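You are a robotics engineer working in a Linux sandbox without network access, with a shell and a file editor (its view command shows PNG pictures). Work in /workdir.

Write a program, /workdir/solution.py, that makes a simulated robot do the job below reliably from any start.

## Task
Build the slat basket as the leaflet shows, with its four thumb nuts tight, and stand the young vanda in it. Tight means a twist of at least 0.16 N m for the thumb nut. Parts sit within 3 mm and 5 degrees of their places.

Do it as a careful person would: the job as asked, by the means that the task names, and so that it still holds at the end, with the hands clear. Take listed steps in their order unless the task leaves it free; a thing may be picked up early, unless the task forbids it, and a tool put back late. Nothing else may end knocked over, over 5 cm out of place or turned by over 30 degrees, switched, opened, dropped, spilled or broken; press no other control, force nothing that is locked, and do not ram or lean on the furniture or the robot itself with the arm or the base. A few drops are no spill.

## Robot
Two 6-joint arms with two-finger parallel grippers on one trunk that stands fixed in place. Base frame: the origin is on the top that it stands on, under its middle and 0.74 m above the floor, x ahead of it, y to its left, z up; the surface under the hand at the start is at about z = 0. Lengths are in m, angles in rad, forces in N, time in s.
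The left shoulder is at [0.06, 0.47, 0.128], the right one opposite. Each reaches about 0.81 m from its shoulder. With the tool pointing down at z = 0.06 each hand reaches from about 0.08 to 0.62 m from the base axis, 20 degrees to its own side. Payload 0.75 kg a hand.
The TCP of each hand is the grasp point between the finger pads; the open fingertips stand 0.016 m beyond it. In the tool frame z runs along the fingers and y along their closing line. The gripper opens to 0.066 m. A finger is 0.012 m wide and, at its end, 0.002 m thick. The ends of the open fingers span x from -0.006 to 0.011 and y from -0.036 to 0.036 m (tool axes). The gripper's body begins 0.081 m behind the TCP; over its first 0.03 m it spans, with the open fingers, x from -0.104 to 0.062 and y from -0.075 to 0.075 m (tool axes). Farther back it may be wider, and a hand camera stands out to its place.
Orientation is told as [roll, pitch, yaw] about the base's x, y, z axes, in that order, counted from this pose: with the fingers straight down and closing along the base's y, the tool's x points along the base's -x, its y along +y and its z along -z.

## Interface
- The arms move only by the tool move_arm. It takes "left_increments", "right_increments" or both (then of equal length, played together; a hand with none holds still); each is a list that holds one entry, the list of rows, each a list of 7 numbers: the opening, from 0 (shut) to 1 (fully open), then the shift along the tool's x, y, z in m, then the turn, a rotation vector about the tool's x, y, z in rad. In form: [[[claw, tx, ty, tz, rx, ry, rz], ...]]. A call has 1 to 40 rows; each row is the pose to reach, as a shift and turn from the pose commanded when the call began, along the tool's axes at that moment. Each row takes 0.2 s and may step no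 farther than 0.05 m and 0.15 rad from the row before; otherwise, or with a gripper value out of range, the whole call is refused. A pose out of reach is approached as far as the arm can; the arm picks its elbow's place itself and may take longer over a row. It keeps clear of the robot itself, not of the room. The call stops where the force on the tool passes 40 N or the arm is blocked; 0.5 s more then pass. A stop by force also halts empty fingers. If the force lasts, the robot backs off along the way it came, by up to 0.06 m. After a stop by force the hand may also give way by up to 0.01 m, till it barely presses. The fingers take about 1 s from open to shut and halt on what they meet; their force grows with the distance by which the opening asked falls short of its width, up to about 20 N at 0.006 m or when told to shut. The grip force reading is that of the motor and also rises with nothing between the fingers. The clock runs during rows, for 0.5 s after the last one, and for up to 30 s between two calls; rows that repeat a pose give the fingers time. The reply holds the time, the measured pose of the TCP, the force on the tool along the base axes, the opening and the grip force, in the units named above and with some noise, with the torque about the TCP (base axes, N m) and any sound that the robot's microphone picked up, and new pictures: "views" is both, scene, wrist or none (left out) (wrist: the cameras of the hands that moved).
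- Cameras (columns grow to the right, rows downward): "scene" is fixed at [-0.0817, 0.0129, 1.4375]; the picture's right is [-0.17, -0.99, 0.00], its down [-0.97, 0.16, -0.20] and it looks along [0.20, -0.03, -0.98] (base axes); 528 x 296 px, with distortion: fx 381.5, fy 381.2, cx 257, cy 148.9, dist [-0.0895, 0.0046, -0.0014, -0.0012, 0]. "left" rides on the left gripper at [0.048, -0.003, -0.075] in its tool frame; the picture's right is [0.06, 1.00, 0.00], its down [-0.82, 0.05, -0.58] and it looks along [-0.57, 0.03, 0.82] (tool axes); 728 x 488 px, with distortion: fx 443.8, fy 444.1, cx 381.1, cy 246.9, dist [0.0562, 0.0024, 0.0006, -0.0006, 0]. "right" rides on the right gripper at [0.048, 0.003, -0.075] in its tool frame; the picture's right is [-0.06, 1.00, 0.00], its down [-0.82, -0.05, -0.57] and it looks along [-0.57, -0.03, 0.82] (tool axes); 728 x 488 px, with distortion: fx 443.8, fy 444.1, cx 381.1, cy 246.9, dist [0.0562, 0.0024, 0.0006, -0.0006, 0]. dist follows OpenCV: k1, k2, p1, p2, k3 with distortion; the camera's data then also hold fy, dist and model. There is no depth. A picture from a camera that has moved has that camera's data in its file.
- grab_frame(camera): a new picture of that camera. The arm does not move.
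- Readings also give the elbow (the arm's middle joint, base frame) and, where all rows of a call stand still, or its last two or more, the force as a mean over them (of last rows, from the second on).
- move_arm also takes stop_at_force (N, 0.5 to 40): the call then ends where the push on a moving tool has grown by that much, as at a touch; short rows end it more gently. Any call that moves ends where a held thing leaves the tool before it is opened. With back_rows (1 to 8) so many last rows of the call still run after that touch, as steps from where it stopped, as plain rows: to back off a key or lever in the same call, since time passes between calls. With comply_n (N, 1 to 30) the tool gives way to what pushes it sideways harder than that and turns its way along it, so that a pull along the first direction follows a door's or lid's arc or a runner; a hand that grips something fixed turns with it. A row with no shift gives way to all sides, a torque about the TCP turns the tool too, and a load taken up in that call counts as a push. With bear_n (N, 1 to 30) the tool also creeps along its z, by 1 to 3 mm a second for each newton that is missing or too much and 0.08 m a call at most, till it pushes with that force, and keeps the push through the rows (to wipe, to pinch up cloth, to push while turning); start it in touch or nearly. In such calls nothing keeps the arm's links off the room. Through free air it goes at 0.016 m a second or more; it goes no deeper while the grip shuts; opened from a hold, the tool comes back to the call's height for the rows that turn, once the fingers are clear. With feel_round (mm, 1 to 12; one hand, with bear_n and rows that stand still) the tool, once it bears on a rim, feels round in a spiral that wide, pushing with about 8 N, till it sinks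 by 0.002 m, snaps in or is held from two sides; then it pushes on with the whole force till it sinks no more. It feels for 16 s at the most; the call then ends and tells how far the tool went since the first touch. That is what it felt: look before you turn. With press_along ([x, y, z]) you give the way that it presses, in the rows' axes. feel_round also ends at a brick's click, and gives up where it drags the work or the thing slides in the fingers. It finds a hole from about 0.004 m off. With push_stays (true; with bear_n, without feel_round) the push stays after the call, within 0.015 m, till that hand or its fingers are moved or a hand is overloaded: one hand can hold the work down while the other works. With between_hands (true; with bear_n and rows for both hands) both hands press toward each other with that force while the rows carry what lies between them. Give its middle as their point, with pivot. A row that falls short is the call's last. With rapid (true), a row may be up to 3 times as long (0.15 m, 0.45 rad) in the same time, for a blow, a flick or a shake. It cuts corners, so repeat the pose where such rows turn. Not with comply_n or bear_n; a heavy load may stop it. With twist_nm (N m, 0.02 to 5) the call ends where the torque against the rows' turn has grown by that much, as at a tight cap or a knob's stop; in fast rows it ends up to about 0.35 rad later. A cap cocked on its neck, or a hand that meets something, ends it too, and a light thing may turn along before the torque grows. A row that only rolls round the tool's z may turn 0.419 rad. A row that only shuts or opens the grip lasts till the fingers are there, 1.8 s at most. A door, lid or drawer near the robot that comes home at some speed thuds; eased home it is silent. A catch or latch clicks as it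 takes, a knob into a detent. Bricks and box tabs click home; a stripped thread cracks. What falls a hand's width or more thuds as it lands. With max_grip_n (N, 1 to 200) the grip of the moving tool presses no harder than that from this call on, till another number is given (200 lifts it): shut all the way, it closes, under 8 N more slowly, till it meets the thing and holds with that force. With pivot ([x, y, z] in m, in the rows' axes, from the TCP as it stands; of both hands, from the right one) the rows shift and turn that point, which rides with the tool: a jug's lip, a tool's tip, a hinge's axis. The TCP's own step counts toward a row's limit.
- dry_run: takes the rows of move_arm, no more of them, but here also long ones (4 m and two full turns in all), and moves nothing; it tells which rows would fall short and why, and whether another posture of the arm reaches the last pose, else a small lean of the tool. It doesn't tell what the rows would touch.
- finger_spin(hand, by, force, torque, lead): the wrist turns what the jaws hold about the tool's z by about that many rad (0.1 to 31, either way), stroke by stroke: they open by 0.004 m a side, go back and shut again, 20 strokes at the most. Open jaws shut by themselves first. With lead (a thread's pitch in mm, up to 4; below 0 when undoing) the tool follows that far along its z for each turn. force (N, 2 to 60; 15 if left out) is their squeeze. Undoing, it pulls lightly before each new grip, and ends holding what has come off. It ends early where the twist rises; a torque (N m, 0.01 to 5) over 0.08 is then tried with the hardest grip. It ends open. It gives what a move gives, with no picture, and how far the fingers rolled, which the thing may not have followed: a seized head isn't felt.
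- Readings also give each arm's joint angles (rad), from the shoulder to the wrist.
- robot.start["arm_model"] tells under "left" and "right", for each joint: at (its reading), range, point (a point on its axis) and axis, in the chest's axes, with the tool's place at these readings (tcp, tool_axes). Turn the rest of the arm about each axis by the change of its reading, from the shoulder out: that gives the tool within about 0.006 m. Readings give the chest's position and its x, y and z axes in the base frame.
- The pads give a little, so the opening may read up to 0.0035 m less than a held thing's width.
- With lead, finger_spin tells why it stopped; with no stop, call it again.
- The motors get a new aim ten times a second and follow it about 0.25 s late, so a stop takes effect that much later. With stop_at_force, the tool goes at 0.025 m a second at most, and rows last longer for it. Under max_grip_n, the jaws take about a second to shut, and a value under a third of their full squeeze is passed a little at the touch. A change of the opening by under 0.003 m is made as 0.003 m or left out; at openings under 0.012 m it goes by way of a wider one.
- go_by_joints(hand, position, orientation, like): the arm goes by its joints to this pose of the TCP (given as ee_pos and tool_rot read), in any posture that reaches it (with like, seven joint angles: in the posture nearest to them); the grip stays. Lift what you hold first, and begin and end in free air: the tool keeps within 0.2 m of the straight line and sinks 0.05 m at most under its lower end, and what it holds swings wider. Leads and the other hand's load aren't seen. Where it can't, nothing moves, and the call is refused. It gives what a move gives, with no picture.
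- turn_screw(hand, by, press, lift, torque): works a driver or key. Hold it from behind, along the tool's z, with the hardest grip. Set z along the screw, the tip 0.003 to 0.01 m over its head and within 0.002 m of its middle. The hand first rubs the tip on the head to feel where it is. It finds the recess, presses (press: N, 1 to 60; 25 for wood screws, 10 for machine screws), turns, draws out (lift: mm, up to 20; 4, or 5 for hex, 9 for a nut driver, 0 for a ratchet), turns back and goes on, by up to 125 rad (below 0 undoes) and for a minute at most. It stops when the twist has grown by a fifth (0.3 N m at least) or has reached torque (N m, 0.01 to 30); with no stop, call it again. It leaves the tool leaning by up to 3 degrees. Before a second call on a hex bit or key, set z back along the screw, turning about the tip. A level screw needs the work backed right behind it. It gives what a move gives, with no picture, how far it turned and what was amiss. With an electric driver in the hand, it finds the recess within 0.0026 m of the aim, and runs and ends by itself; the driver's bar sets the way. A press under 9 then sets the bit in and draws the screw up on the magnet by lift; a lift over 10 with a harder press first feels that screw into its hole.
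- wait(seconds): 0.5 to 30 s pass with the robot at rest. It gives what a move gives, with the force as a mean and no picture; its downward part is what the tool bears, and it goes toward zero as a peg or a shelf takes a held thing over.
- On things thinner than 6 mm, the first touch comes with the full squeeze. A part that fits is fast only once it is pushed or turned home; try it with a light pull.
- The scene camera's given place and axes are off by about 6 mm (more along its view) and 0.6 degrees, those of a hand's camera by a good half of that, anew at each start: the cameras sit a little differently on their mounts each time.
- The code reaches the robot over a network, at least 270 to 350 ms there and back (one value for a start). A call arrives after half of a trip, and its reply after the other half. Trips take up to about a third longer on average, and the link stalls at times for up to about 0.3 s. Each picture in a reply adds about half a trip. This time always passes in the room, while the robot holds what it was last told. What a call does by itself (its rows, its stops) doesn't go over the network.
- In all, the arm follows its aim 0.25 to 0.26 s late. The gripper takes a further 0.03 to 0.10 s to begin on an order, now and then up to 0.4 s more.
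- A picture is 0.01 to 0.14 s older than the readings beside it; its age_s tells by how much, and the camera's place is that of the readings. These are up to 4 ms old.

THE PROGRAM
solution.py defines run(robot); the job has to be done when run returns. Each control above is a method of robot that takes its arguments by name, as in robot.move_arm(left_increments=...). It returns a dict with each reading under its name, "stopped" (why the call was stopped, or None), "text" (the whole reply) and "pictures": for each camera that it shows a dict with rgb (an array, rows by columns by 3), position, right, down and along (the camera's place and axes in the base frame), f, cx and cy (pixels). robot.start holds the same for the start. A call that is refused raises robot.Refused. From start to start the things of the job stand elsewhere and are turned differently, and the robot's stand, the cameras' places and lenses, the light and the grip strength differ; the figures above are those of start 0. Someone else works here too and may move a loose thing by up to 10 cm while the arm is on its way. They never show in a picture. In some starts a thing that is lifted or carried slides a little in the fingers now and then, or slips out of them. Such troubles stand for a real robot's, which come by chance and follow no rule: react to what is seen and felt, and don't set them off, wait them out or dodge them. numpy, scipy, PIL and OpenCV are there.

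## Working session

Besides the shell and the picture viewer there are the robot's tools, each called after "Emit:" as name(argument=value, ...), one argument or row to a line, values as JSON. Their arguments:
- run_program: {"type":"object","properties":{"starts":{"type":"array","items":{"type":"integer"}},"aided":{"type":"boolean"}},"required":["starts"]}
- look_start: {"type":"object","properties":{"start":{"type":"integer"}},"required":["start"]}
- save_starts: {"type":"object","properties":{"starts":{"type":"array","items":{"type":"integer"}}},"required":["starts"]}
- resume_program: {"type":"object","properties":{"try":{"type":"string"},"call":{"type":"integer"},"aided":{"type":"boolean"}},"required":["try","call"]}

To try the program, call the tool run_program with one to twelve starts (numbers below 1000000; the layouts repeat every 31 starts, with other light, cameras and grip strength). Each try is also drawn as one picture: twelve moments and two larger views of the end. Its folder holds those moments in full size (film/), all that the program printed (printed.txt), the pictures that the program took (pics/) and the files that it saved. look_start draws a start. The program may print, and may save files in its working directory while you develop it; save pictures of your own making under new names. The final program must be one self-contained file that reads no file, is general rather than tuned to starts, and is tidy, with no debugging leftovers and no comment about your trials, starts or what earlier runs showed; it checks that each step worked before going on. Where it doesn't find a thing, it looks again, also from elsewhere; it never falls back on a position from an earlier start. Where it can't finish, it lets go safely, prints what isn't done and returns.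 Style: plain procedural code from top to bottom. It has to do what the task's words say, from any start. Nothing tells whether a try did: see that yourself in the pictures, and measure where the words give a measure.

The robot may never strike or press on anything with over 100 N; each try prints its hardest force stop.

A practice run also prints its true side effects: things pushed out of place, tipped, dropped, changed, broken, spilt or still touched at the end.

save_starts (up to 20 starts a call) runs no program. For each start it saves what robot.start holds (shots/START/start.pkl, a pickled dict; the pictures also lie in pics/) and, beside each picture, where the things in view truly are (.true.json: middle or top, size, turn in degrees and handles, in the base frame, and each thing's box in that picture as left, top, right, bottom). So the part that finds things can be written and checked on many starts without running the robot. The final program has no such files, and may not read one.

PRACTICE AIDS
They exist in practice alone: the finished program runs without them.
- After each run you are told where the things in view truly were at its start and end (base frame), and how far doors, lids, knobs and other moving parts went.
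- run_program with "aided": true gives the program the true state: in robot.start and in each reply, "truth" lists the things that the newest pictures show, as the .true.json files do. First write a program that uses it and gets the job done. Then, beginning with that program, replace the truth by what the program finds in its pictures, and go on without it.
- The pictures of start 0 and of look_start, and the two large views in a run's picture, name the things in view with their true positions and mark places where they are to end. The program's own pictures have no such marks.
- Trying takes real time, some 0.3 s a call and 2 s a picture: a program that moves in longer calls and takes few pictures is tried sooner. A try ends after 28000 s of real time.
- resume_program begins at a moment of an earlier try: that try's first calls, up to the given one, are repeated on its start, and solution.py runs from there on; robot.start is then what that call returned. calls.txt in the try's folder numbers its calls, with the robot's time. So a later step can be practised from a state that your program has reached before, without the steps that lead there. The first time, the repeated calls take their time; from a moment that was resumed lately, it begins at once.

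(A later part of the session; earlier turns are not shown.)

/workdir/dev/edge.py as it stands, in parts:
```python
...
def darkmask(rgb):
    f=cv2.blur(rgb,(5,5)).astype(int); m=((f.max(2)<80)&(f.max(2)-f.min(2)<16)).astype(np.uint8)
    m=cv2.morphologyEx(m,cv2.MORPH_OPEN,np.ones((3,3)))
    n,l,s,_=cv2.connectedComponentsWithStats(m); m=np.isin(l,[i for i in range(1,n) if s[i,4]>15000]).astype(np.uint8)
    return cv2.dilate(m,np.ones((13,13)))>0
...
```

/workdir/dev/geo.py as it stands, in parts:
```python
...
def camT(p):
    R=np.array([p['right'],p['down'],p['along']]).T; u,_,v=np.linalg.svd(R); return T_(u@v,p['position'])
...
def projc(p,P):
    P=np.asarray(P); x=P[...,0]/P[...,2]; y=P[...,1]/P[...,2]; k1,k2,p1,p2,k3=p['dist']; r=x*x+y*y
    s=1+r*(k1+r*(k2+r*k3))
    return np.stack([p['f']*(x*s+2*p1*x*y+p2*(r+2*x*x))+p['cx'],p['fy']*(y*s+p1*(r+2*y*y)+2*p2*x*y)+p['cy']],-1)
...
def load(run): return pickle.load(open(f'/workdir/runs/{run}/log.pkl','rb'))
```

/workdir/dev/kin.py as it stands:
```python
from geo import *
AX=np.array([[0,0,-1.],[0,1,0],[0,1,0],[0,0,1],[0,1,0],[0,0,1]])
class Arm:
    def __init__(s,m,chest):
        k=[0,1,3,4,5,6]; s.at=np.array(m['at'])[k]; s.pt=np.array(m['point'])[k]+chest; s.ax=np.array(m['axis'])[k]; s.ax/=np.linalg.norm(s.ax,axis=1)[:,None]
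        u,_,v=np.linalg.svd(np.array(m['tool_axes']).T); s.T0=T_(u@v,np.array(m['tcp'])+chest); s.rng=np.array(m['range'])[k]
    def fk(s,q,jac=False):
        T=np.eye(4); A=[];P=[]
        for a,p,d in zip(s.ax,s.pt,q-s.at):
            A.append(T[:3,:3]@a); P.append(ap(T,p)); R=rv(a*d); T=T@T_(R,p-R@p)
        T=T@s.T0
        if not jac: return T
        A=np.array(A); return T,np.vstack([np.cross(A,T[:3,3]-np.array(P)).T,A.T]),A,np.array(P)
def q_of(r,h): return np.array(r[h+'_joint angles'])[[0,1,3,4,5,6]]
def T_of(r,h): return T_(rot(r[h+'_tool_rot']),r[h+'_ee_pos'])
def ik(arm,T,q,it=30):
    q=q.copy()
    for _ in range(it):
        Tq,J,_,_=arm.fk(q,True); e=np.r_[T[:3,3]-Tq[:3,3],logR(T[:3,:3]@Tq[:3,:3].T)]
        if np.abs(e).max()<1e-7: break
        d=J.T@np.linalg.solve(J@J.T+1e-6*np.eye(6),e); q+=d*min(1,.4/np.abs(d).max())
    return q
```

View /workdir/tmp/a.png

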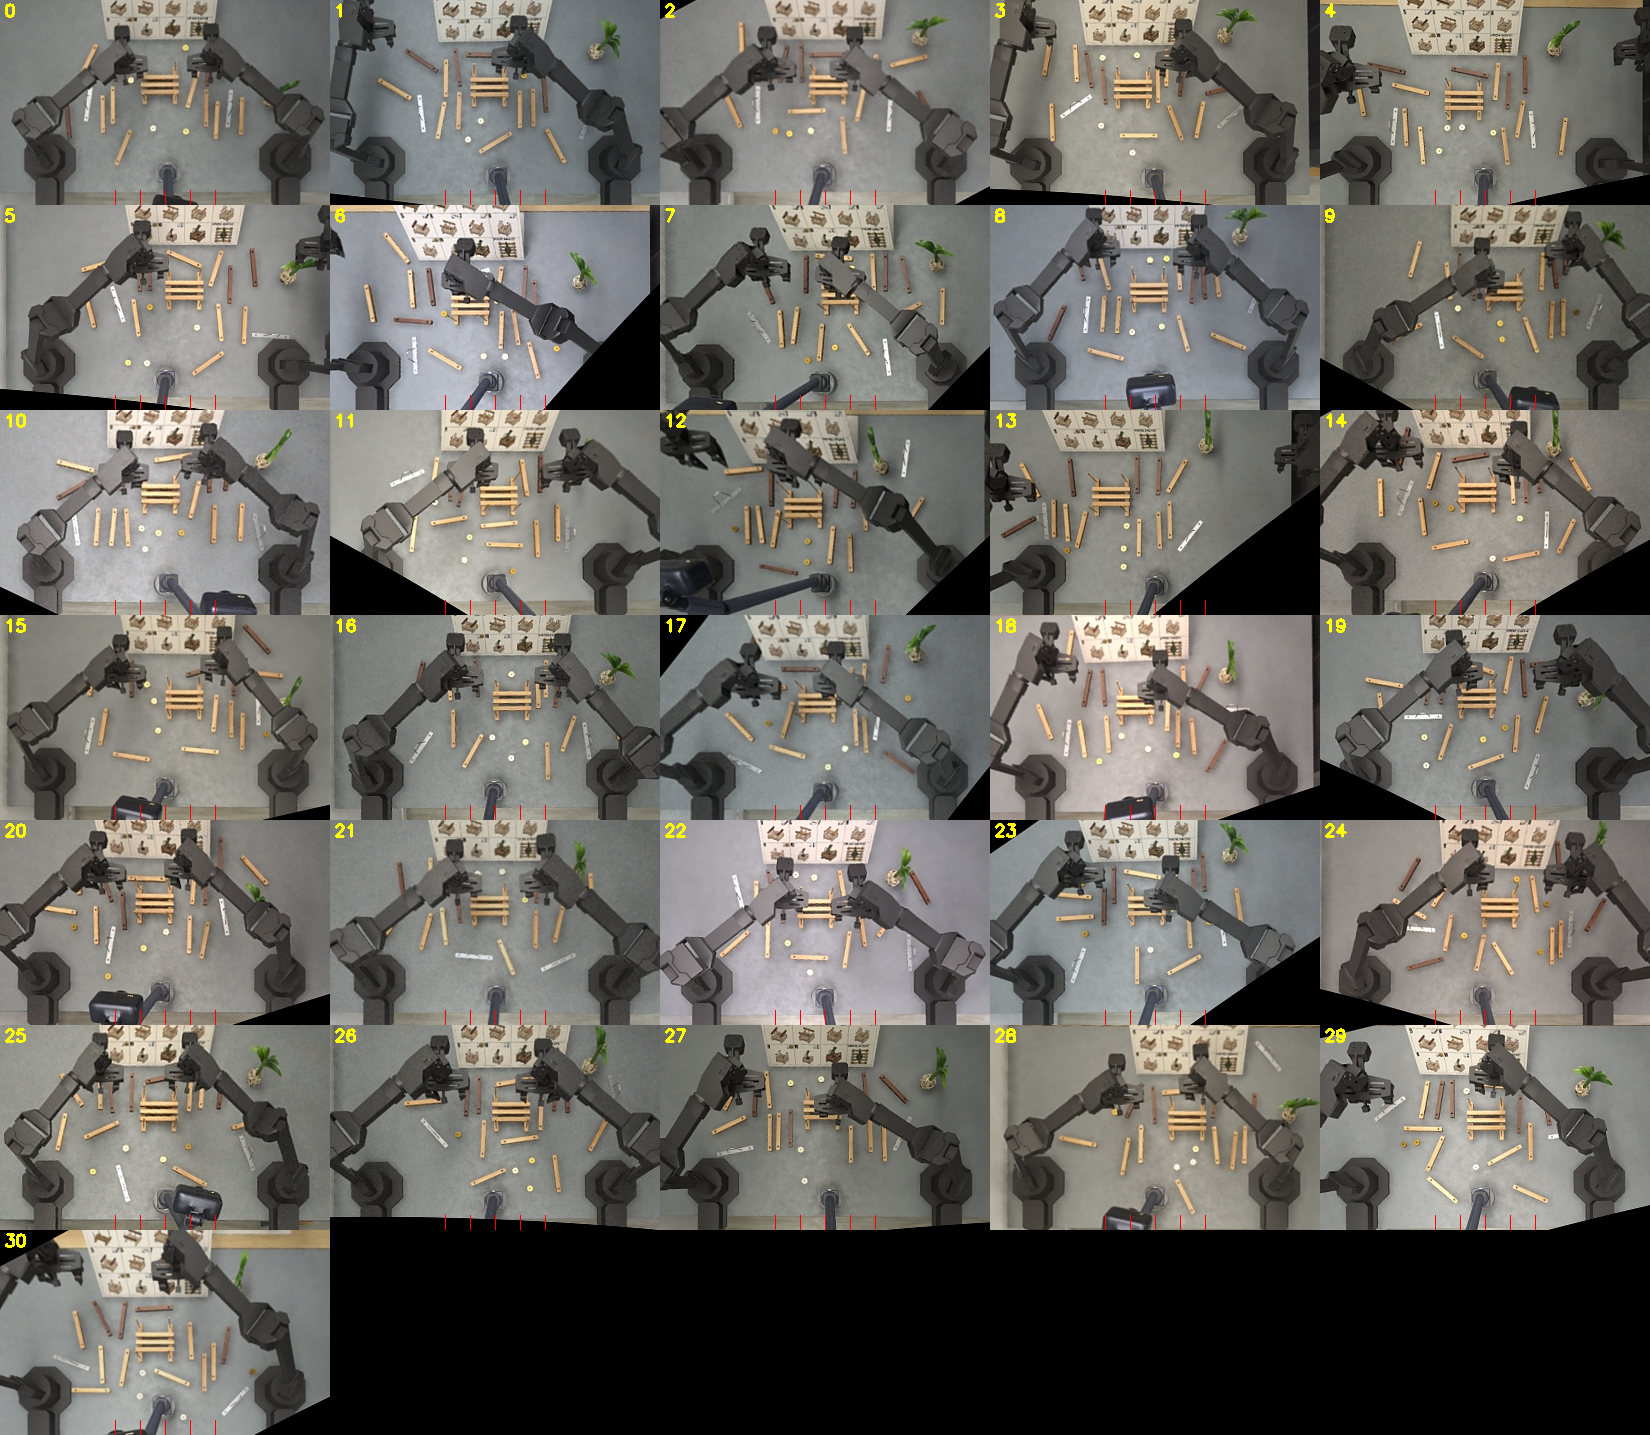

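```bash
cd /workdir; python3 - <<'E'
import sys; sys.path.insert(0,'dev')
from kin import *
np.set_printoptions(suppress=True,linewidth=200,precision=4)
for s in (0,13):
    r=pickle.load(open(f'shots/{s}/start.pkl','rb'))
    for h in('left','right'):
        m=r['arm_model'][h]
        if s==0: print(m)
        a=Arm(m,np.array(r['chest position']))
        T,J,A,P=a.fk(np.zeros(6),True); print(h); print(np.c_[A,P]); print(T)
print(r.keys()); print(r['arm_model'].keys()); print(r['pictures']['left'].keys())
for s in range(31):
    r=pickle.load(open(f'shots/{s}/start.pkl','rb')); print(s,r['chest position'],r['left_ee_pos'],r['left_tool_rot'],r['right_ee_pos'],r['right_tool_rot'],r['left_grip_width'])
E
```

```text
{'at': [0.89675, 0.22724, 0.0, 1.29835, 0.00035, 1.63241, 0.89082], 'range': [[-3.05433, 3.05433], [-1.81514, 1.22173], [0.0, 0.0], [0.03491, 3.10669], [-3.05433, 3.05433], [-1.8326, 2.19911], [-3.05433, 3.05433]], 'point': [[0.06, 0.47, -0.048], [0.06, 0.47, 0.0], [0.06, 0.47, 0.0], [0.1384, 0.3719, 0.2789], [0.2631, 0.2158, 0.2879], [0.3255, 0.1377, 0.2924], [0.3244, 0.1391, 0.1877]], 'axis': [[0.0, 0.0, -1.0], [0.7813, 0.6242, 0.0], [0.0, 0.0, 0.0], [0.7813, 0.6242, 0.0], [-0.6236, 0.7805, -0.0451], [0.7813, 0.6242, -0.0003], [0.0105, -0.0127, 0.9999]], 'slides': [False, False, False, False, False, False, False], 'tcp': [0.3234, 0.1403, 0.0927], 'tool_axes': [[-0.9999, 0.005, 0.0098], [0.0051, 0.9999, 0.0127], [-0.0097, 0.0127, -0.9999]]}
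left
[[ 0.      0.     -1.      0.06    0.4698  0.08  ]
 [-0.      1.      0.      0.06    0.4698  0.128 ]
 [-0.      1.      0.      0.1195  0.4698  0.428 ]
 [-0.0001 -0.     -1.      0.1196  0.4698  0.628 ]
 [-0.0001  1.     -0.      0.1196  0.4698  0.7281]
 [-0.0001 -0.     -1.      0.1196  0.4699  0.8328]]
[[ 1.      0.0008 -0.0007  0.1196]
 [-0.0008  1.      0.0001  0.4699]
 [ 0.0007 -0.0001  1.      0.9278]
 [ 0.      0.      0.      1.    ]]
{'at': [0.90146, 0.25796, 0.0, 1.25454, -0.0007, 1.64532, 0.89658], 'range': [[-3.05433, 3.05433], [-1.81514, 1.22173], [0.0, 0.0], [0.03491, 3.10669], [-3.05433, 3.05433], [-1.8326, 2.19911], [-3.05433, 3.05433]], 'point': [[0.06, -0.47, -0.048], [0.06, -0.47, 0.0], [0.06, -0.47, 0.0], [0.1432, -0.3648, 0.2749], [0.2671, -0.2082, 0.2866], [0.329, -0.1299, 0.2924], [0.328, -0.1313, 0.1877]], 'axis': [[0.0, 0.0, 1.0], [-0.7842, 0.6204, 0.0], [0.0, 0.0, 0.0], [-0.7842, 0.6204, 0.0], [0.6194, 0.7829, 0.0582], [-0.7842, 0.6205, -0.0007], [-0.0095, -0.0132, -0.9999]], 'slides': [False, False, False, False, False, False, False], 'tcp': [0.3272, -0.1326, 0.0927], 'tool_axes': [[-1.0, -0.004, 0.0087], [-0.0041, 0.9999, -0.0131], [-0.0087, -0.0132, -0.9999]]}
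right
[[ 0.      0.      1.      0.06   -0.4702  0.08  ]
 [-0.      1.      0.      0.06   -0.4702  0.128 ]
 [-0.      1.     -0.      0.1196 -0.4702  0.428 ]
 [ 0.0001 -0.      1.      0.1195 -0.4702  0.628 ]
 [-0.      1.      0.      0.1195 -0.4701  0.728 ]
 [ 0.     -0.0001  1.      0.1196 -0.4702  0.8327]]
[[ 1.     -0.0008 -0.0008  0.1195]
 [ 0.0008  1.     -0.0001 -0.4702]
 [ 0.0008  0.      1.      0.9278]
 [ 0.      0.      0.      1.    ]]
left
[[ 0.      0.     -1.      0.06    0.4702  0.0801]
 [ 0.0001  1.      0.      0.06    0.4702  0.1281]
 [ 0.0001  1.      0.      0.1196  0.4702  0.4281]
 [ 0.      0.     -1.      0.1196  0.4701  0.628 ]
 [ 0.0001  1.     -0.      0.1196  0.4702  0.7281]
 [-0.      0.     -1.      0.1196  0.4702  0.8328]]
[[ 1.      0.0008 -0.0008  0.1196]
 [-0.0008  1.     -0.      0.4702]
 [ 0.0008  0.      1.      0.9278]
 [ 0.      0.      0.      1.    ]]
right
[[ 0.      0.      1.      0.06   -0.4698  0.0801]
 [ 0.0001  1.      0.      0.06   -0.4698  0.1281]
 [ 0.0001  1.     -0.      0.1196 -0.4698  0.4281]
 [-0.0001  0.      1.      0.1196 -0.4698  0.6281]
 [ 0.0001  1.      0.      0.1196 -0.4698  0.7281]
 [-0.      0.      1.      0.1196 -0.4698  0.8328]]
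[[ 1.     -0.0007 -0.0008  0.1196]
 [ 0.0007  1.     -0.     -0.4698]
 [ 0.0008  0.      1.      0.9278]
 [ 0.      0.      0.      1.    ]]
dict_keys(['stopped', 'text', 't', 'left_ee_pos', 'left_tool_rot', 'left_force', 'left_moment', 'left_grip_width', 'left_gripper_force', 'left_joint angles', 'left_elbow', 'right_ee_pos', 'right_tool_rot', 'right_force', 'right_moment', 'right_grip_width', 'right_gripper_force', 'right_joint angles', 'right_elbow', 'chest position', 'chest axes', 'pictures', 'arm_model'])
dict_keys(['left', 'right'])
dict_keys(['position', 'right', 'down', 'along', 'f', 'cx', 'cy', 'fy', 'dist', 'model', 'age_s', 'rgb'])
0 [-0.0, -0.0002, 0.128] [0.3234, 0.1404, 0.2207] [0.012, 0.011, -0.005] [0.3271, -0.1327, 0.2205] [-0.014, 0.009, 0.004] 0.066
1 [0.0, 0.0001, 0.1281] [0.439, 0.398, 0.2212] [0.005, 0.014, -0.002] [0.3522, -0.0339, 0.2223] [-0.007, 0.004, 0.004] 0.0661
2 [0.0001, -0.0001, 0.128] [0.3305, 0.1224, 0.2204] [0.014, 0.011, -0.005] [0.3287, -0.1275, 0.2205] [-0.012, 0.01, 0.004] 0.066
3 [0.0001, -0.0001, 0.1281] [0.4504, 0.3903, 0.2206] [0.004, 0.015, 0.0] [0.3486, -0.0554, 0.2194] [-0.014, 0.011, 0.003] 0.0659
4 [-0.0002, 0.0, 0.1279] [0.2574, 0.3304, 0.3483] [0.007, 0.009, 0.0] [0.3952, -0.4694, 0.2032] [0.002, 0.016, -0.001] 0.066
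5 [-0.0001, 0.0001, 0.1278] [0.3487, 0.0501, 0.22] [0.012, 0.009, -0.005] [0.3956, -0.4708, 0.2168] [0.001, 0.014, 0.0] 0.066
6 [-0.0001, -0.0001, 0.128] [0.3774, 0.4047, 0.3078] [0.005, 0.013, 0.0] [0.2892, 0.0022, 0.2196] [-0.014, 0.009, 0.005] 0.0659
7 [-0.0001, 0.0002, 0.128] [0.343, 0.0791, 0.2199] [0.014, 0.011, -0.005] [0.3063, -0.1749, 0.2471] [-0.01, 0.009, 0.004] 0.0659
8 [-0.0001, 0.0001, 0.1277] [0.3726, 0.1881, 0.2214] [0.009, 0.01, -0.003] [0.3263, -0.1337, 0.2645] [-0.012, 0.009, 0.005] 0.066
9 [-0.0001, -0.0001, 0.1281] [0.28, 0.0686, 0.269] [0.014, 0.007, -0.005] [0.3804, -0.2266, 0.221] [-0.01, 0.013, 0.004] 0.0659
10 [-0.0, -0.0, 0.1279] [0.2945, 0.1964, 0.2701] [0.012, 0.009, -0.002] [0.3464, -0.0688, 0.2199] [-0.012, 0.009, 0.004] 0.0661
11 [-0.0, 0.0001, 0.1278] [0.3246, 0.1379, 0.221] [0.012, 0.009, -0.005] [0.3185, -0.1508, 0.2209] [-0.012, 0.009, 0.005] 0.0659
12 [-0.0, -0.0, 0.128] [0.3372, 0.2473, 0.2707] [0.007, 0.009, -0.002] [0.2815, -0.0638, 0.2724] [-0.014, 0.009, 0.004] 0.066
13 [-0.0, 0.0002, 0.1281] [0.2791, 0.3797, 0.2716] [0.005, 0.007, -0.002] [0.3954, -0.4694, 0.2032] [0.002, 0.014, 0.002] 0.0661
14 [0.0, 0.0001, 0.1278] [0.3659, 0.2, 0.2212] [0.009, 0.011, -0.005] [0.3161, -0.1568, 0.2209] [-0.012, 0.009, 0.007] 0.066
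15 [-0.0003, -0.0, 0.1281] [0.3352, 0.109, 0.2202] [0.014, 0.01, -0.005] [0.36, -0.2113, 0.2214] [-0.011, 0.009, 0.005] 0.066
16 [-0.0001, 0.0, 0.128] [0.3428, 0.082, 0.2481] [0.014, 0.011, -0.007] [0.3562, -0.2173, 0.2217] [-0.009, 0.009, 0.004] 0.0659
17 [0.0001, -0.0003, 0.1281] [0.325, 0.1363, 0.221] [0.011, 0.009, -0.005] [0.3331, -0.1157, 0.2204] [-0.014, 0.009, 0.002] 0.0661
18 [-0.0001, -0.0001, 0.1282] [0.3498, 0.2841, 0.273] [0.009, 0.011, -0.002] [0.2851, -0.0443, 0.2407] [-0.015, 0.009, 0.003] 0.0659
19 [0.0, 0.0, 0.128] [0.3308, 0.1204, 0.2204] [0.012, 0.01, -0.003] [0.3161, -0.1557, 0.2682] [-0.014, 0.011, 0.005] 0.066
20 [0.0001, 0.0, 0.128] [0.322, 0.1446, 0.2482] [0.012, 0.01, -0.004] [0.3307, -0.1228, 0.2468] [-0.012, 0.01, 0.003] 0.066
21 [0.0, 0.0001, 0.1278] [0.333, 0.1154, 0.2209] [0.012, 0.009, -0.005] [0.3168, -0.154, 0.2735] [-0.01, 0.01, 0.005] 0.066
22 [0.0001, -0.0001, 0.1279] [0.3204, 0.147, 0.2207] [0.012, 0.011, -0.004] [0.2806, -0.0659, 0.2621] [-0.014, 0.007, 0.007] 0.066
23 [0.0, -0.0001, 0.1281] [0.3685, 0.1958, 0.2206] [0.01, 0.012, -0.004] [0.2767, -0.0831, 0.261] [-0.014, 0.009, 0.004] 0.066
24 [-0.0001, -0.0, 0.128] [0.3467, 0.0615, 0.2197] [0.014, 0.01, -0.005] [0.3421, -0.239, 0.222] [-0.007, 0.01, 0.005] 0.066
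25 [-0.0, -0.0, 0.1281] [0.3463, 0.2334, 0.2214] [0.01, 0.01, -0.002] [0.35, -0.0463, 0.2199] [-0.014, 0.009, 0.005] 0.0659
26 [-0.0001, -0.0001, 0.1281] [0.3266, 0.1329, 0.2213] [0.012, 0.007, -0.005] [0.3178, -0.1526, 0.2209] [-0.012, 0.011, 0.005] 0.066
27 [-0.0, -0.0001, 0.1282] [0.3255, 0.2627, 0.2911] [0.01, 0.011, -0.002] [0.2873, -0.024, 0.2193] [-0.016, 0.009, 0.005] 0.0659
28 [0.0001, -0.0001, 0.128] [0.2773, 0.0805, 0.2716] [0.016, 0.009, -0.007] [0.3066, -0.1731, 0.2639] [-0.009, 0.009, 0.0] 0.066
29 [0.0001, -0.0001, 0.1281] [0.3044, 0.2872, 0.2713] [0.009, 0.009, -0.002] [0.348, -0.0614, 0.2194] [-0.016, 0.009, 0.005] 0.066
30 [-0.0001, -0.0001, 0.128] [0.363, 0.264, 0.2589] [0.01, 0.012, -0.003] [0.3461, -0.0681, 0.2403] [-0.014, 0.011, 0.005] 0.0659
```

```bash
mkdir -p /workdir/dev && cd /workdir && cat > dev/m_kin.py <<'E'
import cv2
import numpy as np
from types import SimpleNamespace as Record
from scipy.spatial.transform import Rotation

SIDES = ('left', 'right')
SHOULDER = {'left': np.array([.06, .47, .128]), 'right': np.array([.06, -.47, .128])}
UPPER_ARM, ELBOW_LEAD, FOREARM, HAND = np.hypot(.0596, .3), np.arctan2(.0596, .3), .3, .1997
JOINT_LOW = np.array([-2.9, -1.6, .22, -2.0, .3, -2.95])
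JOINT_HIGH = np.array([2.9, 1.17, 3.0, 2.0, 2.14, 2.95])
DOWN = np.diag([-1., 1., -1., 1.])
FINGERTIP, FULL_OPEN = .016, .066


# ---------------------------------------------------------------- poses

def turn(axis, angle):
    """Homogeneous rotation about x (0), y (1) or z (2); angle may be an array."""
    angle = np.asarray(angle, float)
    i, j = (axis + 1) % 3, (axis + 2) % 3
    T = np.zeros(angle.shape + (4, 4))
    T[..., axis, axis] = T[..., 3, 3] = 1
    T[..., i, i] = T[..., j, j] = np.cos(angle)
    T[..., j, i] = np.sin(angle)
    T[..., i, j] = -np.sin(angle)
    return T


def shift(x=0., y=0., z=0.):
    x, y, z = np.broadcast_arrays(x, y, z)
    T = np.zeros(x.shape + (4, 4)) + np.eye(4)
    T[..., :3, 3] = np.stack([x, y, z], -1)
    return T


def flat_pose(x, y, yaw, z=0.):
    return shift(x, y, z) @ turn(2, yaw)


def twist_pose(v):
    T = shift(*v[:3])
    T[:3, :3] = cv2.Rodrigues(np.array(v[3:6], float))[0]
    return T


def pose_twist(T):
    return np.r_[T[:3, 3], Rotation.from_matrix(T[:3, :3]).as_rotvec()]


def inverse(T):
    return np.linalg.inv(T)


def carry(T, points):
    return np.asarray(points) @ np.swapaxes(T[..., :3, :3], -1, -2) + T[..., None, :3, 3]


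def yaw_of(T):
    return np.arctan2(T[..., 1, 0], T[..., 0, 0])


def wrap(angle, period=2 * np.pi):
    return (angle + period / 2) % period - period / 2


def norm(v):
    return np.linalg.norm(v, axis=-1)


# ---------------------------------------------------------------- arm geometry

def arm_frames(side, q):
    """Frames at the shoulder, the elbow, the wrist and the TCP."""
    q = np.asarray(q)
    shoulder = shift(*SHOULDER[side]) @ turn(2, q[..., 0]) @ turn(1, q[..., 1])
    elbow = shoulder @ shift(.0596, 0, .3) @ turn(1, q[..., 2])
    wrist = elbow @ shift(z=FOREARM) @ turn(2, q[..., 3]) @ turn(1, q[..., 4])
    return shoulder, elbow, wrist, wrist @ turn(2, q[..., 5]) @ shift(z=HAND)


def forward(side, q):
    return arm_frames(side, q)[3]


def solve_joints(side, T):
    """Elbow-up joint angles for TCP poses; nan where the arm is too short."""
    w = T[..., :3, 3] - HAND * T[..., :3, 2] - SHOULDER[side]
    reach, q1 = norm(w), np.arctan2(w[..., 1], w[..., 0])
    cosine = (reach ** 2 - UPPER_ARM ** 2 - FOREARM ** 2) / (2 * UPPER_ARM * FOREARM)
    bend = np.where(np.abs(cosine) < 1, np.arccos(np.clip(cosine, -1, 1)), np.nan)
    upper = np.arctan2(norm(w[..., :2]), w[..., 2]) - np.arctan2(FOREARM * np.sin(bend), UPPER_ARM + FOREARM * np.cos(bend))
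    R = turn(1, -upper - bend) @ turn(2, -q1) @ T
    return np.stack([q1, upper - ELBOW_LEAD, bend + ELBOW_LEAD, np.arctan2(R[..., 1, 2], R[..., 0, 2]),
                     np.arctan2(norm(R[..., :2, 2]), R[..., 2, 2]), np.arctan2(R[..., 2, 1], -R[..., 2, 0])], -1)


def joint_room(q):
    """How far the joints are from the limits that the program keeps; the elbow is kept bent."""
    low = JOINT_LOW + [0, 0, ELBOW_LEAD, 0, 0, 0]
    return np.nan_to_num(np.minimum(q - low, JOINT_HIGH - q).min(-1), nan=-1.)


def read_pose(reply, side):
    T = shift(*reply[side + '_ee_pos'])
    T[:3, :3] = Rotation.from_euler('xyz', reply[side + '_tool_rot']).as_matrix()
    return T @ DOWN


def hand_pose(x, y, z, yaw, lean=0., sway=0.):
    """Fingers down, the camera looking towards yaw; lean tips the fingers that way."""
    return flat_pose(x, y, yaw, z) @ turn(1, -np.asarray(lean)) @ turn(0, sway) @ DOWN
E
cat > tmp/t.py <<'E'
import sys; sys.path.insert(0,'dev')
from m_kin import *
import pickle, geo, edge
np.set_printoptions(suppress=True,linewidth=200,precision=4)
L=pickle.load(open('runs/005_start0/log.pkl','rb'))
for k in (0,10,23,31):
  r=L[k][1]
  for h in SIDES:
    T=read_pose(r,h); q=solve_joints(h,T); print(q,np.array(r[h+'_joint angles'])[[0,1,3,4,5,6]],np.abs(forward(h,q)-T).max())
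# coverage search
p=L[2][1]['pictures']['left']; mask=edge.darkmask(p['rgb']); X=inverse(read_pose(L[2][1],'left'))@geo.camT(p)
gx,gy=np.meshgrid(np.arange(-.04,.62,.03),np.arange(-.06,.6,.03),indexing='ij')
ok=(np.hypot(gx-.06,gy-.47)>.12)&~((gx>.53)&(gy<.25))&(np.hypot(gx,gy)>.06)&~((gx<.15)&(gy>.42))
P=np.c_[gx[ok],gy[ok],0*gx[ok]]
rng=np.random.default_rng(0); C=[];S=[]
for i in range(30000):
    a=[rng.uniform(.12,.45),rng.uniform(.12,.5),rng.choice([.27,.3,.33]),rng.uniform(-np.pi,np.pi),rng.choice([-.5,-.35,-.2,0,.2]),rng.choice([-.3,0,0,.3])]
    T=hand_pose(*a); q=solve_joints('left',T)
    if joint_room(q)<.12 or q[2]>2.3 or q[0]>.45 or q[0]<-1.25: continue
    Tc=T@X; Pc=carry(inverse(Tc),P); v=(Pc[:,2]>.1)&(np.abs(Pc[:,:2]).max(1)<Pc[:,2])
    uv=geo.projc(p,Pc); v&=(uv[:,0]>15)&(uv[:,0]<713)&(uv[:,1]>15)&(uv[:,1]<473)
    v[v]=~mask[uv[v,1].astype(int),uv[v,0].astype(int)]
    d=norm(Pc); gsd=Pc[:,2]/444/np.sqrt(Tc[2,3]/d)*1000
    C.append(a); S.append(v*np.clip((1.0/gsd)**2,0,1.3))
S=np.array(S); print(len(S))
for n in (5,6):
    sel=list(rng.choice(len(S),n))
    f=lambda s:(1-np.exp(-s*1.2)).mean(-1)
    for it in range(6*n):
        j=it%n; rest=S[[s for k,s in enumerate(sel) if k!=j]].sum(0); sel[j]=int(np.argmax(f(rest+S)))
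    tot=S[sel].sum(0); print(n,f(tot),np.percentile(tot,[0,2,10,50]),np.bincount((S[sel]>0).sum(0)))
    for s in sel: print(np.array(C[s]),solve_joints('left',hand_pose(*C[s])))
E
python3 tmp/t.py
```

```text
[-0.8961  0.2266  1.2995 -0.001   1.6318 -0.8911] [0.897 0.227 1.299 0.    1.632 0.89 ] 3.3306690738754696e-16
[ 0.9018  0.2576  1.2557 -0.0017  1.6449  0.8976] [0.902 0.258 1.255 0.    1.646 0.897] 1.1102230246251565e-16
[-0.9064 -0.091   2.0695 -0.0696  0.674   0.1449] [ 0.908 -0.091  2.07   0.068  0.674 -0.143] 2.7755575615628914e-16
[ 0.7212 -0.3199  1.6645  0.0038  1.7937  0.7241] [ 0.723 -0.319  1.665  0.003  1.794  0.723] 1.691355389077387e-16
[-1.1888  0.0544  1.5992  0.0054  1.4826 -1.1873] [ 1.189  0.054  1.6   -0.003  1.482  1.187] 2.220446049250313e-16
[ 0.9765 -0.3172  2.1952  0.6936  0.6761 -1.0199] [ 0.976 -0.318  2.196  0.693  0.675 -1.021] 2.220446049250313e-16
[-1.1941  0.0608  1.5875  0.0073  1.4926  0.3703] [ 1.194  0.061  1.587 -0.007  1.494 -0.372] 2.220446049250313e-16
[ 0.3757  0.3817  1.3558 -0.0159  1.7972  3.0596] [ 0.375  0.38   1.358 -0.016  1.796  3.06 ] 2.220446049250313e-16
16932
5 0.8841994381086693 [0.     0.5431 1.1609 2.1732] [  2  68 170 121  39   7]
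[ 0.4172  0.1318  0.33   -3.1082 -0.35    0.    ] [-0.8675  0.4493  0.6161  0.2828  1.8427  2.3492]
[ 0.262   0.3458  0.33   -2.8721 -0.35    0.3   ] [-0.6027 -0.6404  1.8535  0.0611  1.4756  2.331 ]
[ 0.4443  0.4615  0.3    -2.8689 -0.5     0.    ] [-0.1168 -0.2061  1.6384  0.1932  1.247   2.7337]
[ 0.1268  0.1944  0.33    0.0621 -0.5    -0.3   ] [-0.9388 -0.2988  1.6506 -0.5874  1.7522 -1.1983]
[ 0.369   0.4401  0.33   -1.2445 -0.2     0.    ] [-0.2069 -0.051   1.2993  0.1884  1.9893  1.1061]
6 0.91916679907446 [0.     0.7715 1.1731 2.5701] [  1  52 137 129  63  16   9]
[ 0.1205  0.2843  0.33    0.0001 -0.5    -0.3   ] [-0.695  -0.5014  1.8102 -0.5956  1.9542 -0.9667]
[ 0.4222  0.1209  0.33    2.8779 -0.35    0.    ] [-0.8413  0.4346  0.641   0.192   1.7657  2.6299]
[ 0.144   0.1306  0.33    1.1963 -0.5     0.    ] [-1.1269 -0.2426  1.5719 -0.3598  1.4622 -2.3477]
[ 0.3623  0.4724  0.33   -1.595  -0.35    0.3   ] [-0.2496 -0.328   1.6358  0.3957  1.5967  1.4569]
[ 0.387   0.1779  0.33   -2.8558 -0.35    0.    ] [-0.8726  0.2361  0.9526  0.3281  1.7954  2.0823]
[ 0.4443  0.4615  0.3    -2.8689 -0.5     0.    ] [-0.1168 -0.2061  1.6384  0.1932  1.247   2.7337]
```

```bash
cd /workdir && cat > dev/m_move.py <<'E'
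from m_kin import *

# ---------------------------------------------------------------- moving an arm

START_SAG = np.array([0., -.012, -.008, 0., 0., 0.])
START_PLAY = np.array([.0025, .012, .009, .003, .004, .004])


def new_arm(side):
    return Record(side=side, q=None, command=None, edge=np.zeros(6), sag=START_SAG.copy(), play=START_PLAY.copy(),
                  opening=FULL_OPEN, width=FULL_OPEN, force=np.zeros(3), load=None)


def take_readings(job, reply):
    for arm in job.arms.values():
        arm.q = solve_joints(arm.side, read_pose(reply, arm.side))
        arm.width, arm.force = reply[arm.side + '_grip_width'], np.array(reply[arm.side + '_force'])
    return reply


def play_rows(job, arm, commands, **options):
    """Sends joint commands, one for each row, as increments of the tool."""
    origin = inverse(forward(arm.side, arm.command))
    rows = [[arm.opening / FULL_OPEN, *map(float, pose_twist(origin @ T))] for T in forward(arm.side, np.array(commands))]
    options[arm.side + '_increments'] = [rows]
    reply = take_readings(job, job.robot.move_arm(**options))
    arm.command = commands[-1]
    if reply['stopped']:
        forget_command(arm)
    return reply


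def forget_command(arm):
    arm.command, arm.edge = arm.q + arm.sag, np.zeros(6)


def fix_command(job, arm, q):
    """A short move by joints makes the commanded pose known exactly."""
    T = forward(arm.side, q + START_SAG)
    rpy = Rotation.from_matrix((T @ DOWN)[:3, :3]).as_euler('xyz')
    take_readings(job, job.robot.go_by_joints(hand=arm.side, position=T[:3, 3].tolist(), orientation=rpy.tolist()))
    arm.command, arm.edge, arm.sag = q + START_SAG, np.zeros(6), START_SAG.copy()


def spaced(side, path, step):
    """Resamples a joint path into rows no longer than step, easing in and out."""
    fine = np.vstack([np.linspace(a, b, 12, endpoint=False) for a, b in zip(path, path[1:])] + [path[-1]])
    T = forward(side, fine)
    spin = Rotation.from_matrix((inverse(T[:-1]) @ T[1:])[:, :3, :3]).magnitude()
    length = np.r_[0, np.cumsum(np.maximum(norm(np.diff(T[:, :3, 3], axis=0)) / step, spin / min(.105, 4 * step)) + 1e-9)]
    count = int(length[-1] + 1.9) if length[-1] > .5 else 1
    pace = np.ones(count)
    pace[[0, -1]] = .5
    marks = np.cumsum(pace) / pace.sum() * length[-1]
    return np.stack([np.interp(marks, length, fine[:, j]) for j in range(6)], 1)


def follow(job, arm, path, step=.032, rest=1, free=True, **options):
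    """Takes the arm's readings along a joint path, leading each joint by its friction."""
    rows = spaced(arm.side, np.vstack([arm.q, path]), step)
    parts = np.array_split(rows, (len(rows) + 23) // 24)
    for part in parts:
        last = part is parts[-1]
        commands, before, begin = [], arm.q, arm.q
        for q in part:
            arm.edge = np.clip(arm.edge + (q - before) / .0006, -1, 1)
            commands.append(q + arm.sag + arm.edge * arm.play)
            before = q
        reply = play_rows(job, arm, commands + commands[-1:] * (rest * last), **(options if last else {}))
        if reply['stopped']:
            return reply
        if free and last:
            miss = np.clip(part[-1] - arm.q, -.02, .02) * (np.abs(arm.edge) == 1)
            arm.sag += .5 * miss
            arm.play = np.clip(arm.play + .12 * miss * arm.edge * (np.abs(part[-1] - begin) > .004), .5 * START_PLAY, 2 * START_PLAY)
    return reply


def set_opening(job, arm, opening, rows=1, **options):
    arm.opening = opening
    return play_rows(job, arm, [arm.command] * rows, **options)
E
cat > dev/rec.py <<'E'
import pickle,time,os
class Rec:
    """records all calls and replies"""
    def __init__(s,robot):
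        s._r=robot; s.start=robot.start; s.Refused=robot.Refused; s.f=open('log.pkl','wb'); s.n=0; s.put('start',{},robot.start); s.t0=time.time(); s.last=robot.start
    def put(s,name,kw,r): pickle.dump((name,kw,r),s.f); s.f.flush(); s.n+=1
    def __getattr__(s,name):
        def call(**kw):
            r=getattr(s._r,name)(**kw); s.put(name,kw,r); s.last=r; return r
        return call
def load(run):
    L=[]
    with open(os.path.join('/workdir/runs',run,'log.pkl'),'rb') as f:
        while True:
            try: L.append(pickle.load(f))
            except (EOFError,pickle.UnpicklingError): return L
E
cat > solution.py <<'E'
import sys,time; sys.path.insert(0,'/workdir/dev')
from m_move import *
from rec import Rec
np.set_printoptions(suppress=True,linewidth=200,precision=1)
SURVEY=[(.42,.13,.33,-3.1,-.35,0),(.262,.33,.33,-2.87,-.35,.3),(.444,.46,.3,-2.87,-.5,0),(.37,.44,.33,-1.245,-.2,0),(.144,.14,.33,1.2,-.5,0),(.13,.27,.33,0,-.5,-.3)]
def run(robot):
    robot=Rec(robot)
    job=Record(robot=robot,arms={s:new_arm(s) for s in SIDES}); take_readings(job,robot.start)
    def go(arm,T,tag,**kw):
        q=solve_joints(arm.side,T); r=follow(job,arm,[q],**kw)
        print(robot.n-1,tag,arm.side,r['t'],r['stopped'],'err',(forward(arm.side,arm.q)[:3,3]-T[:3,3])*1000,'dq',(arm.q-q)*1000,'off',(arm.command-arm.q)*1000,'edge',arm.edge,'sag',arm.sag*1000,'play',arm.play*1000,flush=True)
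    for s,arm in job.arms.items():
        m=1 if s=='left' else -1
        T=shift(z=.02)@forward(s,arm.q); fix_command(job,arm,solve_joints(s,T))
        go(arm,hand_pose(.3,m*.36,.33,0,-.2),'park')
    for s,arm in job.arms.items():
        m=1 if s=='left' else -1
        for x,y,z,yaw,lean,sway in SURVEY:
            T=hand_pose(x,m*y,z,m*yaw,lean,m*sway); go(arm,T,'survey',views='wrist',rest=2)
        for x,y,z,yaw in [(.2,.12,.2,0),(.3,.2,.2,-1.2),(.3,.1,.15,-.5)]:
            T=hand_pose(x,m*y,z,m*yaw); go(arm,T,'near',views='wrist',rest=2)
        for k in range(3): go(arm,T,'fine')
        T=shift(z=-.01)@T; go(arm,T,'down',step=.005)
        for k in range(2): go(arm,T,'fine')
        for o in (.04,.02): set_opening(job,arm,o,3,views='wrist')
        arm.opening=FULL_OPEN
        go(arm,hand_pose(.25,m*.15,.28,0),'up')
        go(arm,hand_pose(.3,m*.36,.33,0,-.2),'park')
    print('real',time.time()-robot.t0)
E
```

```text
(no output)
```

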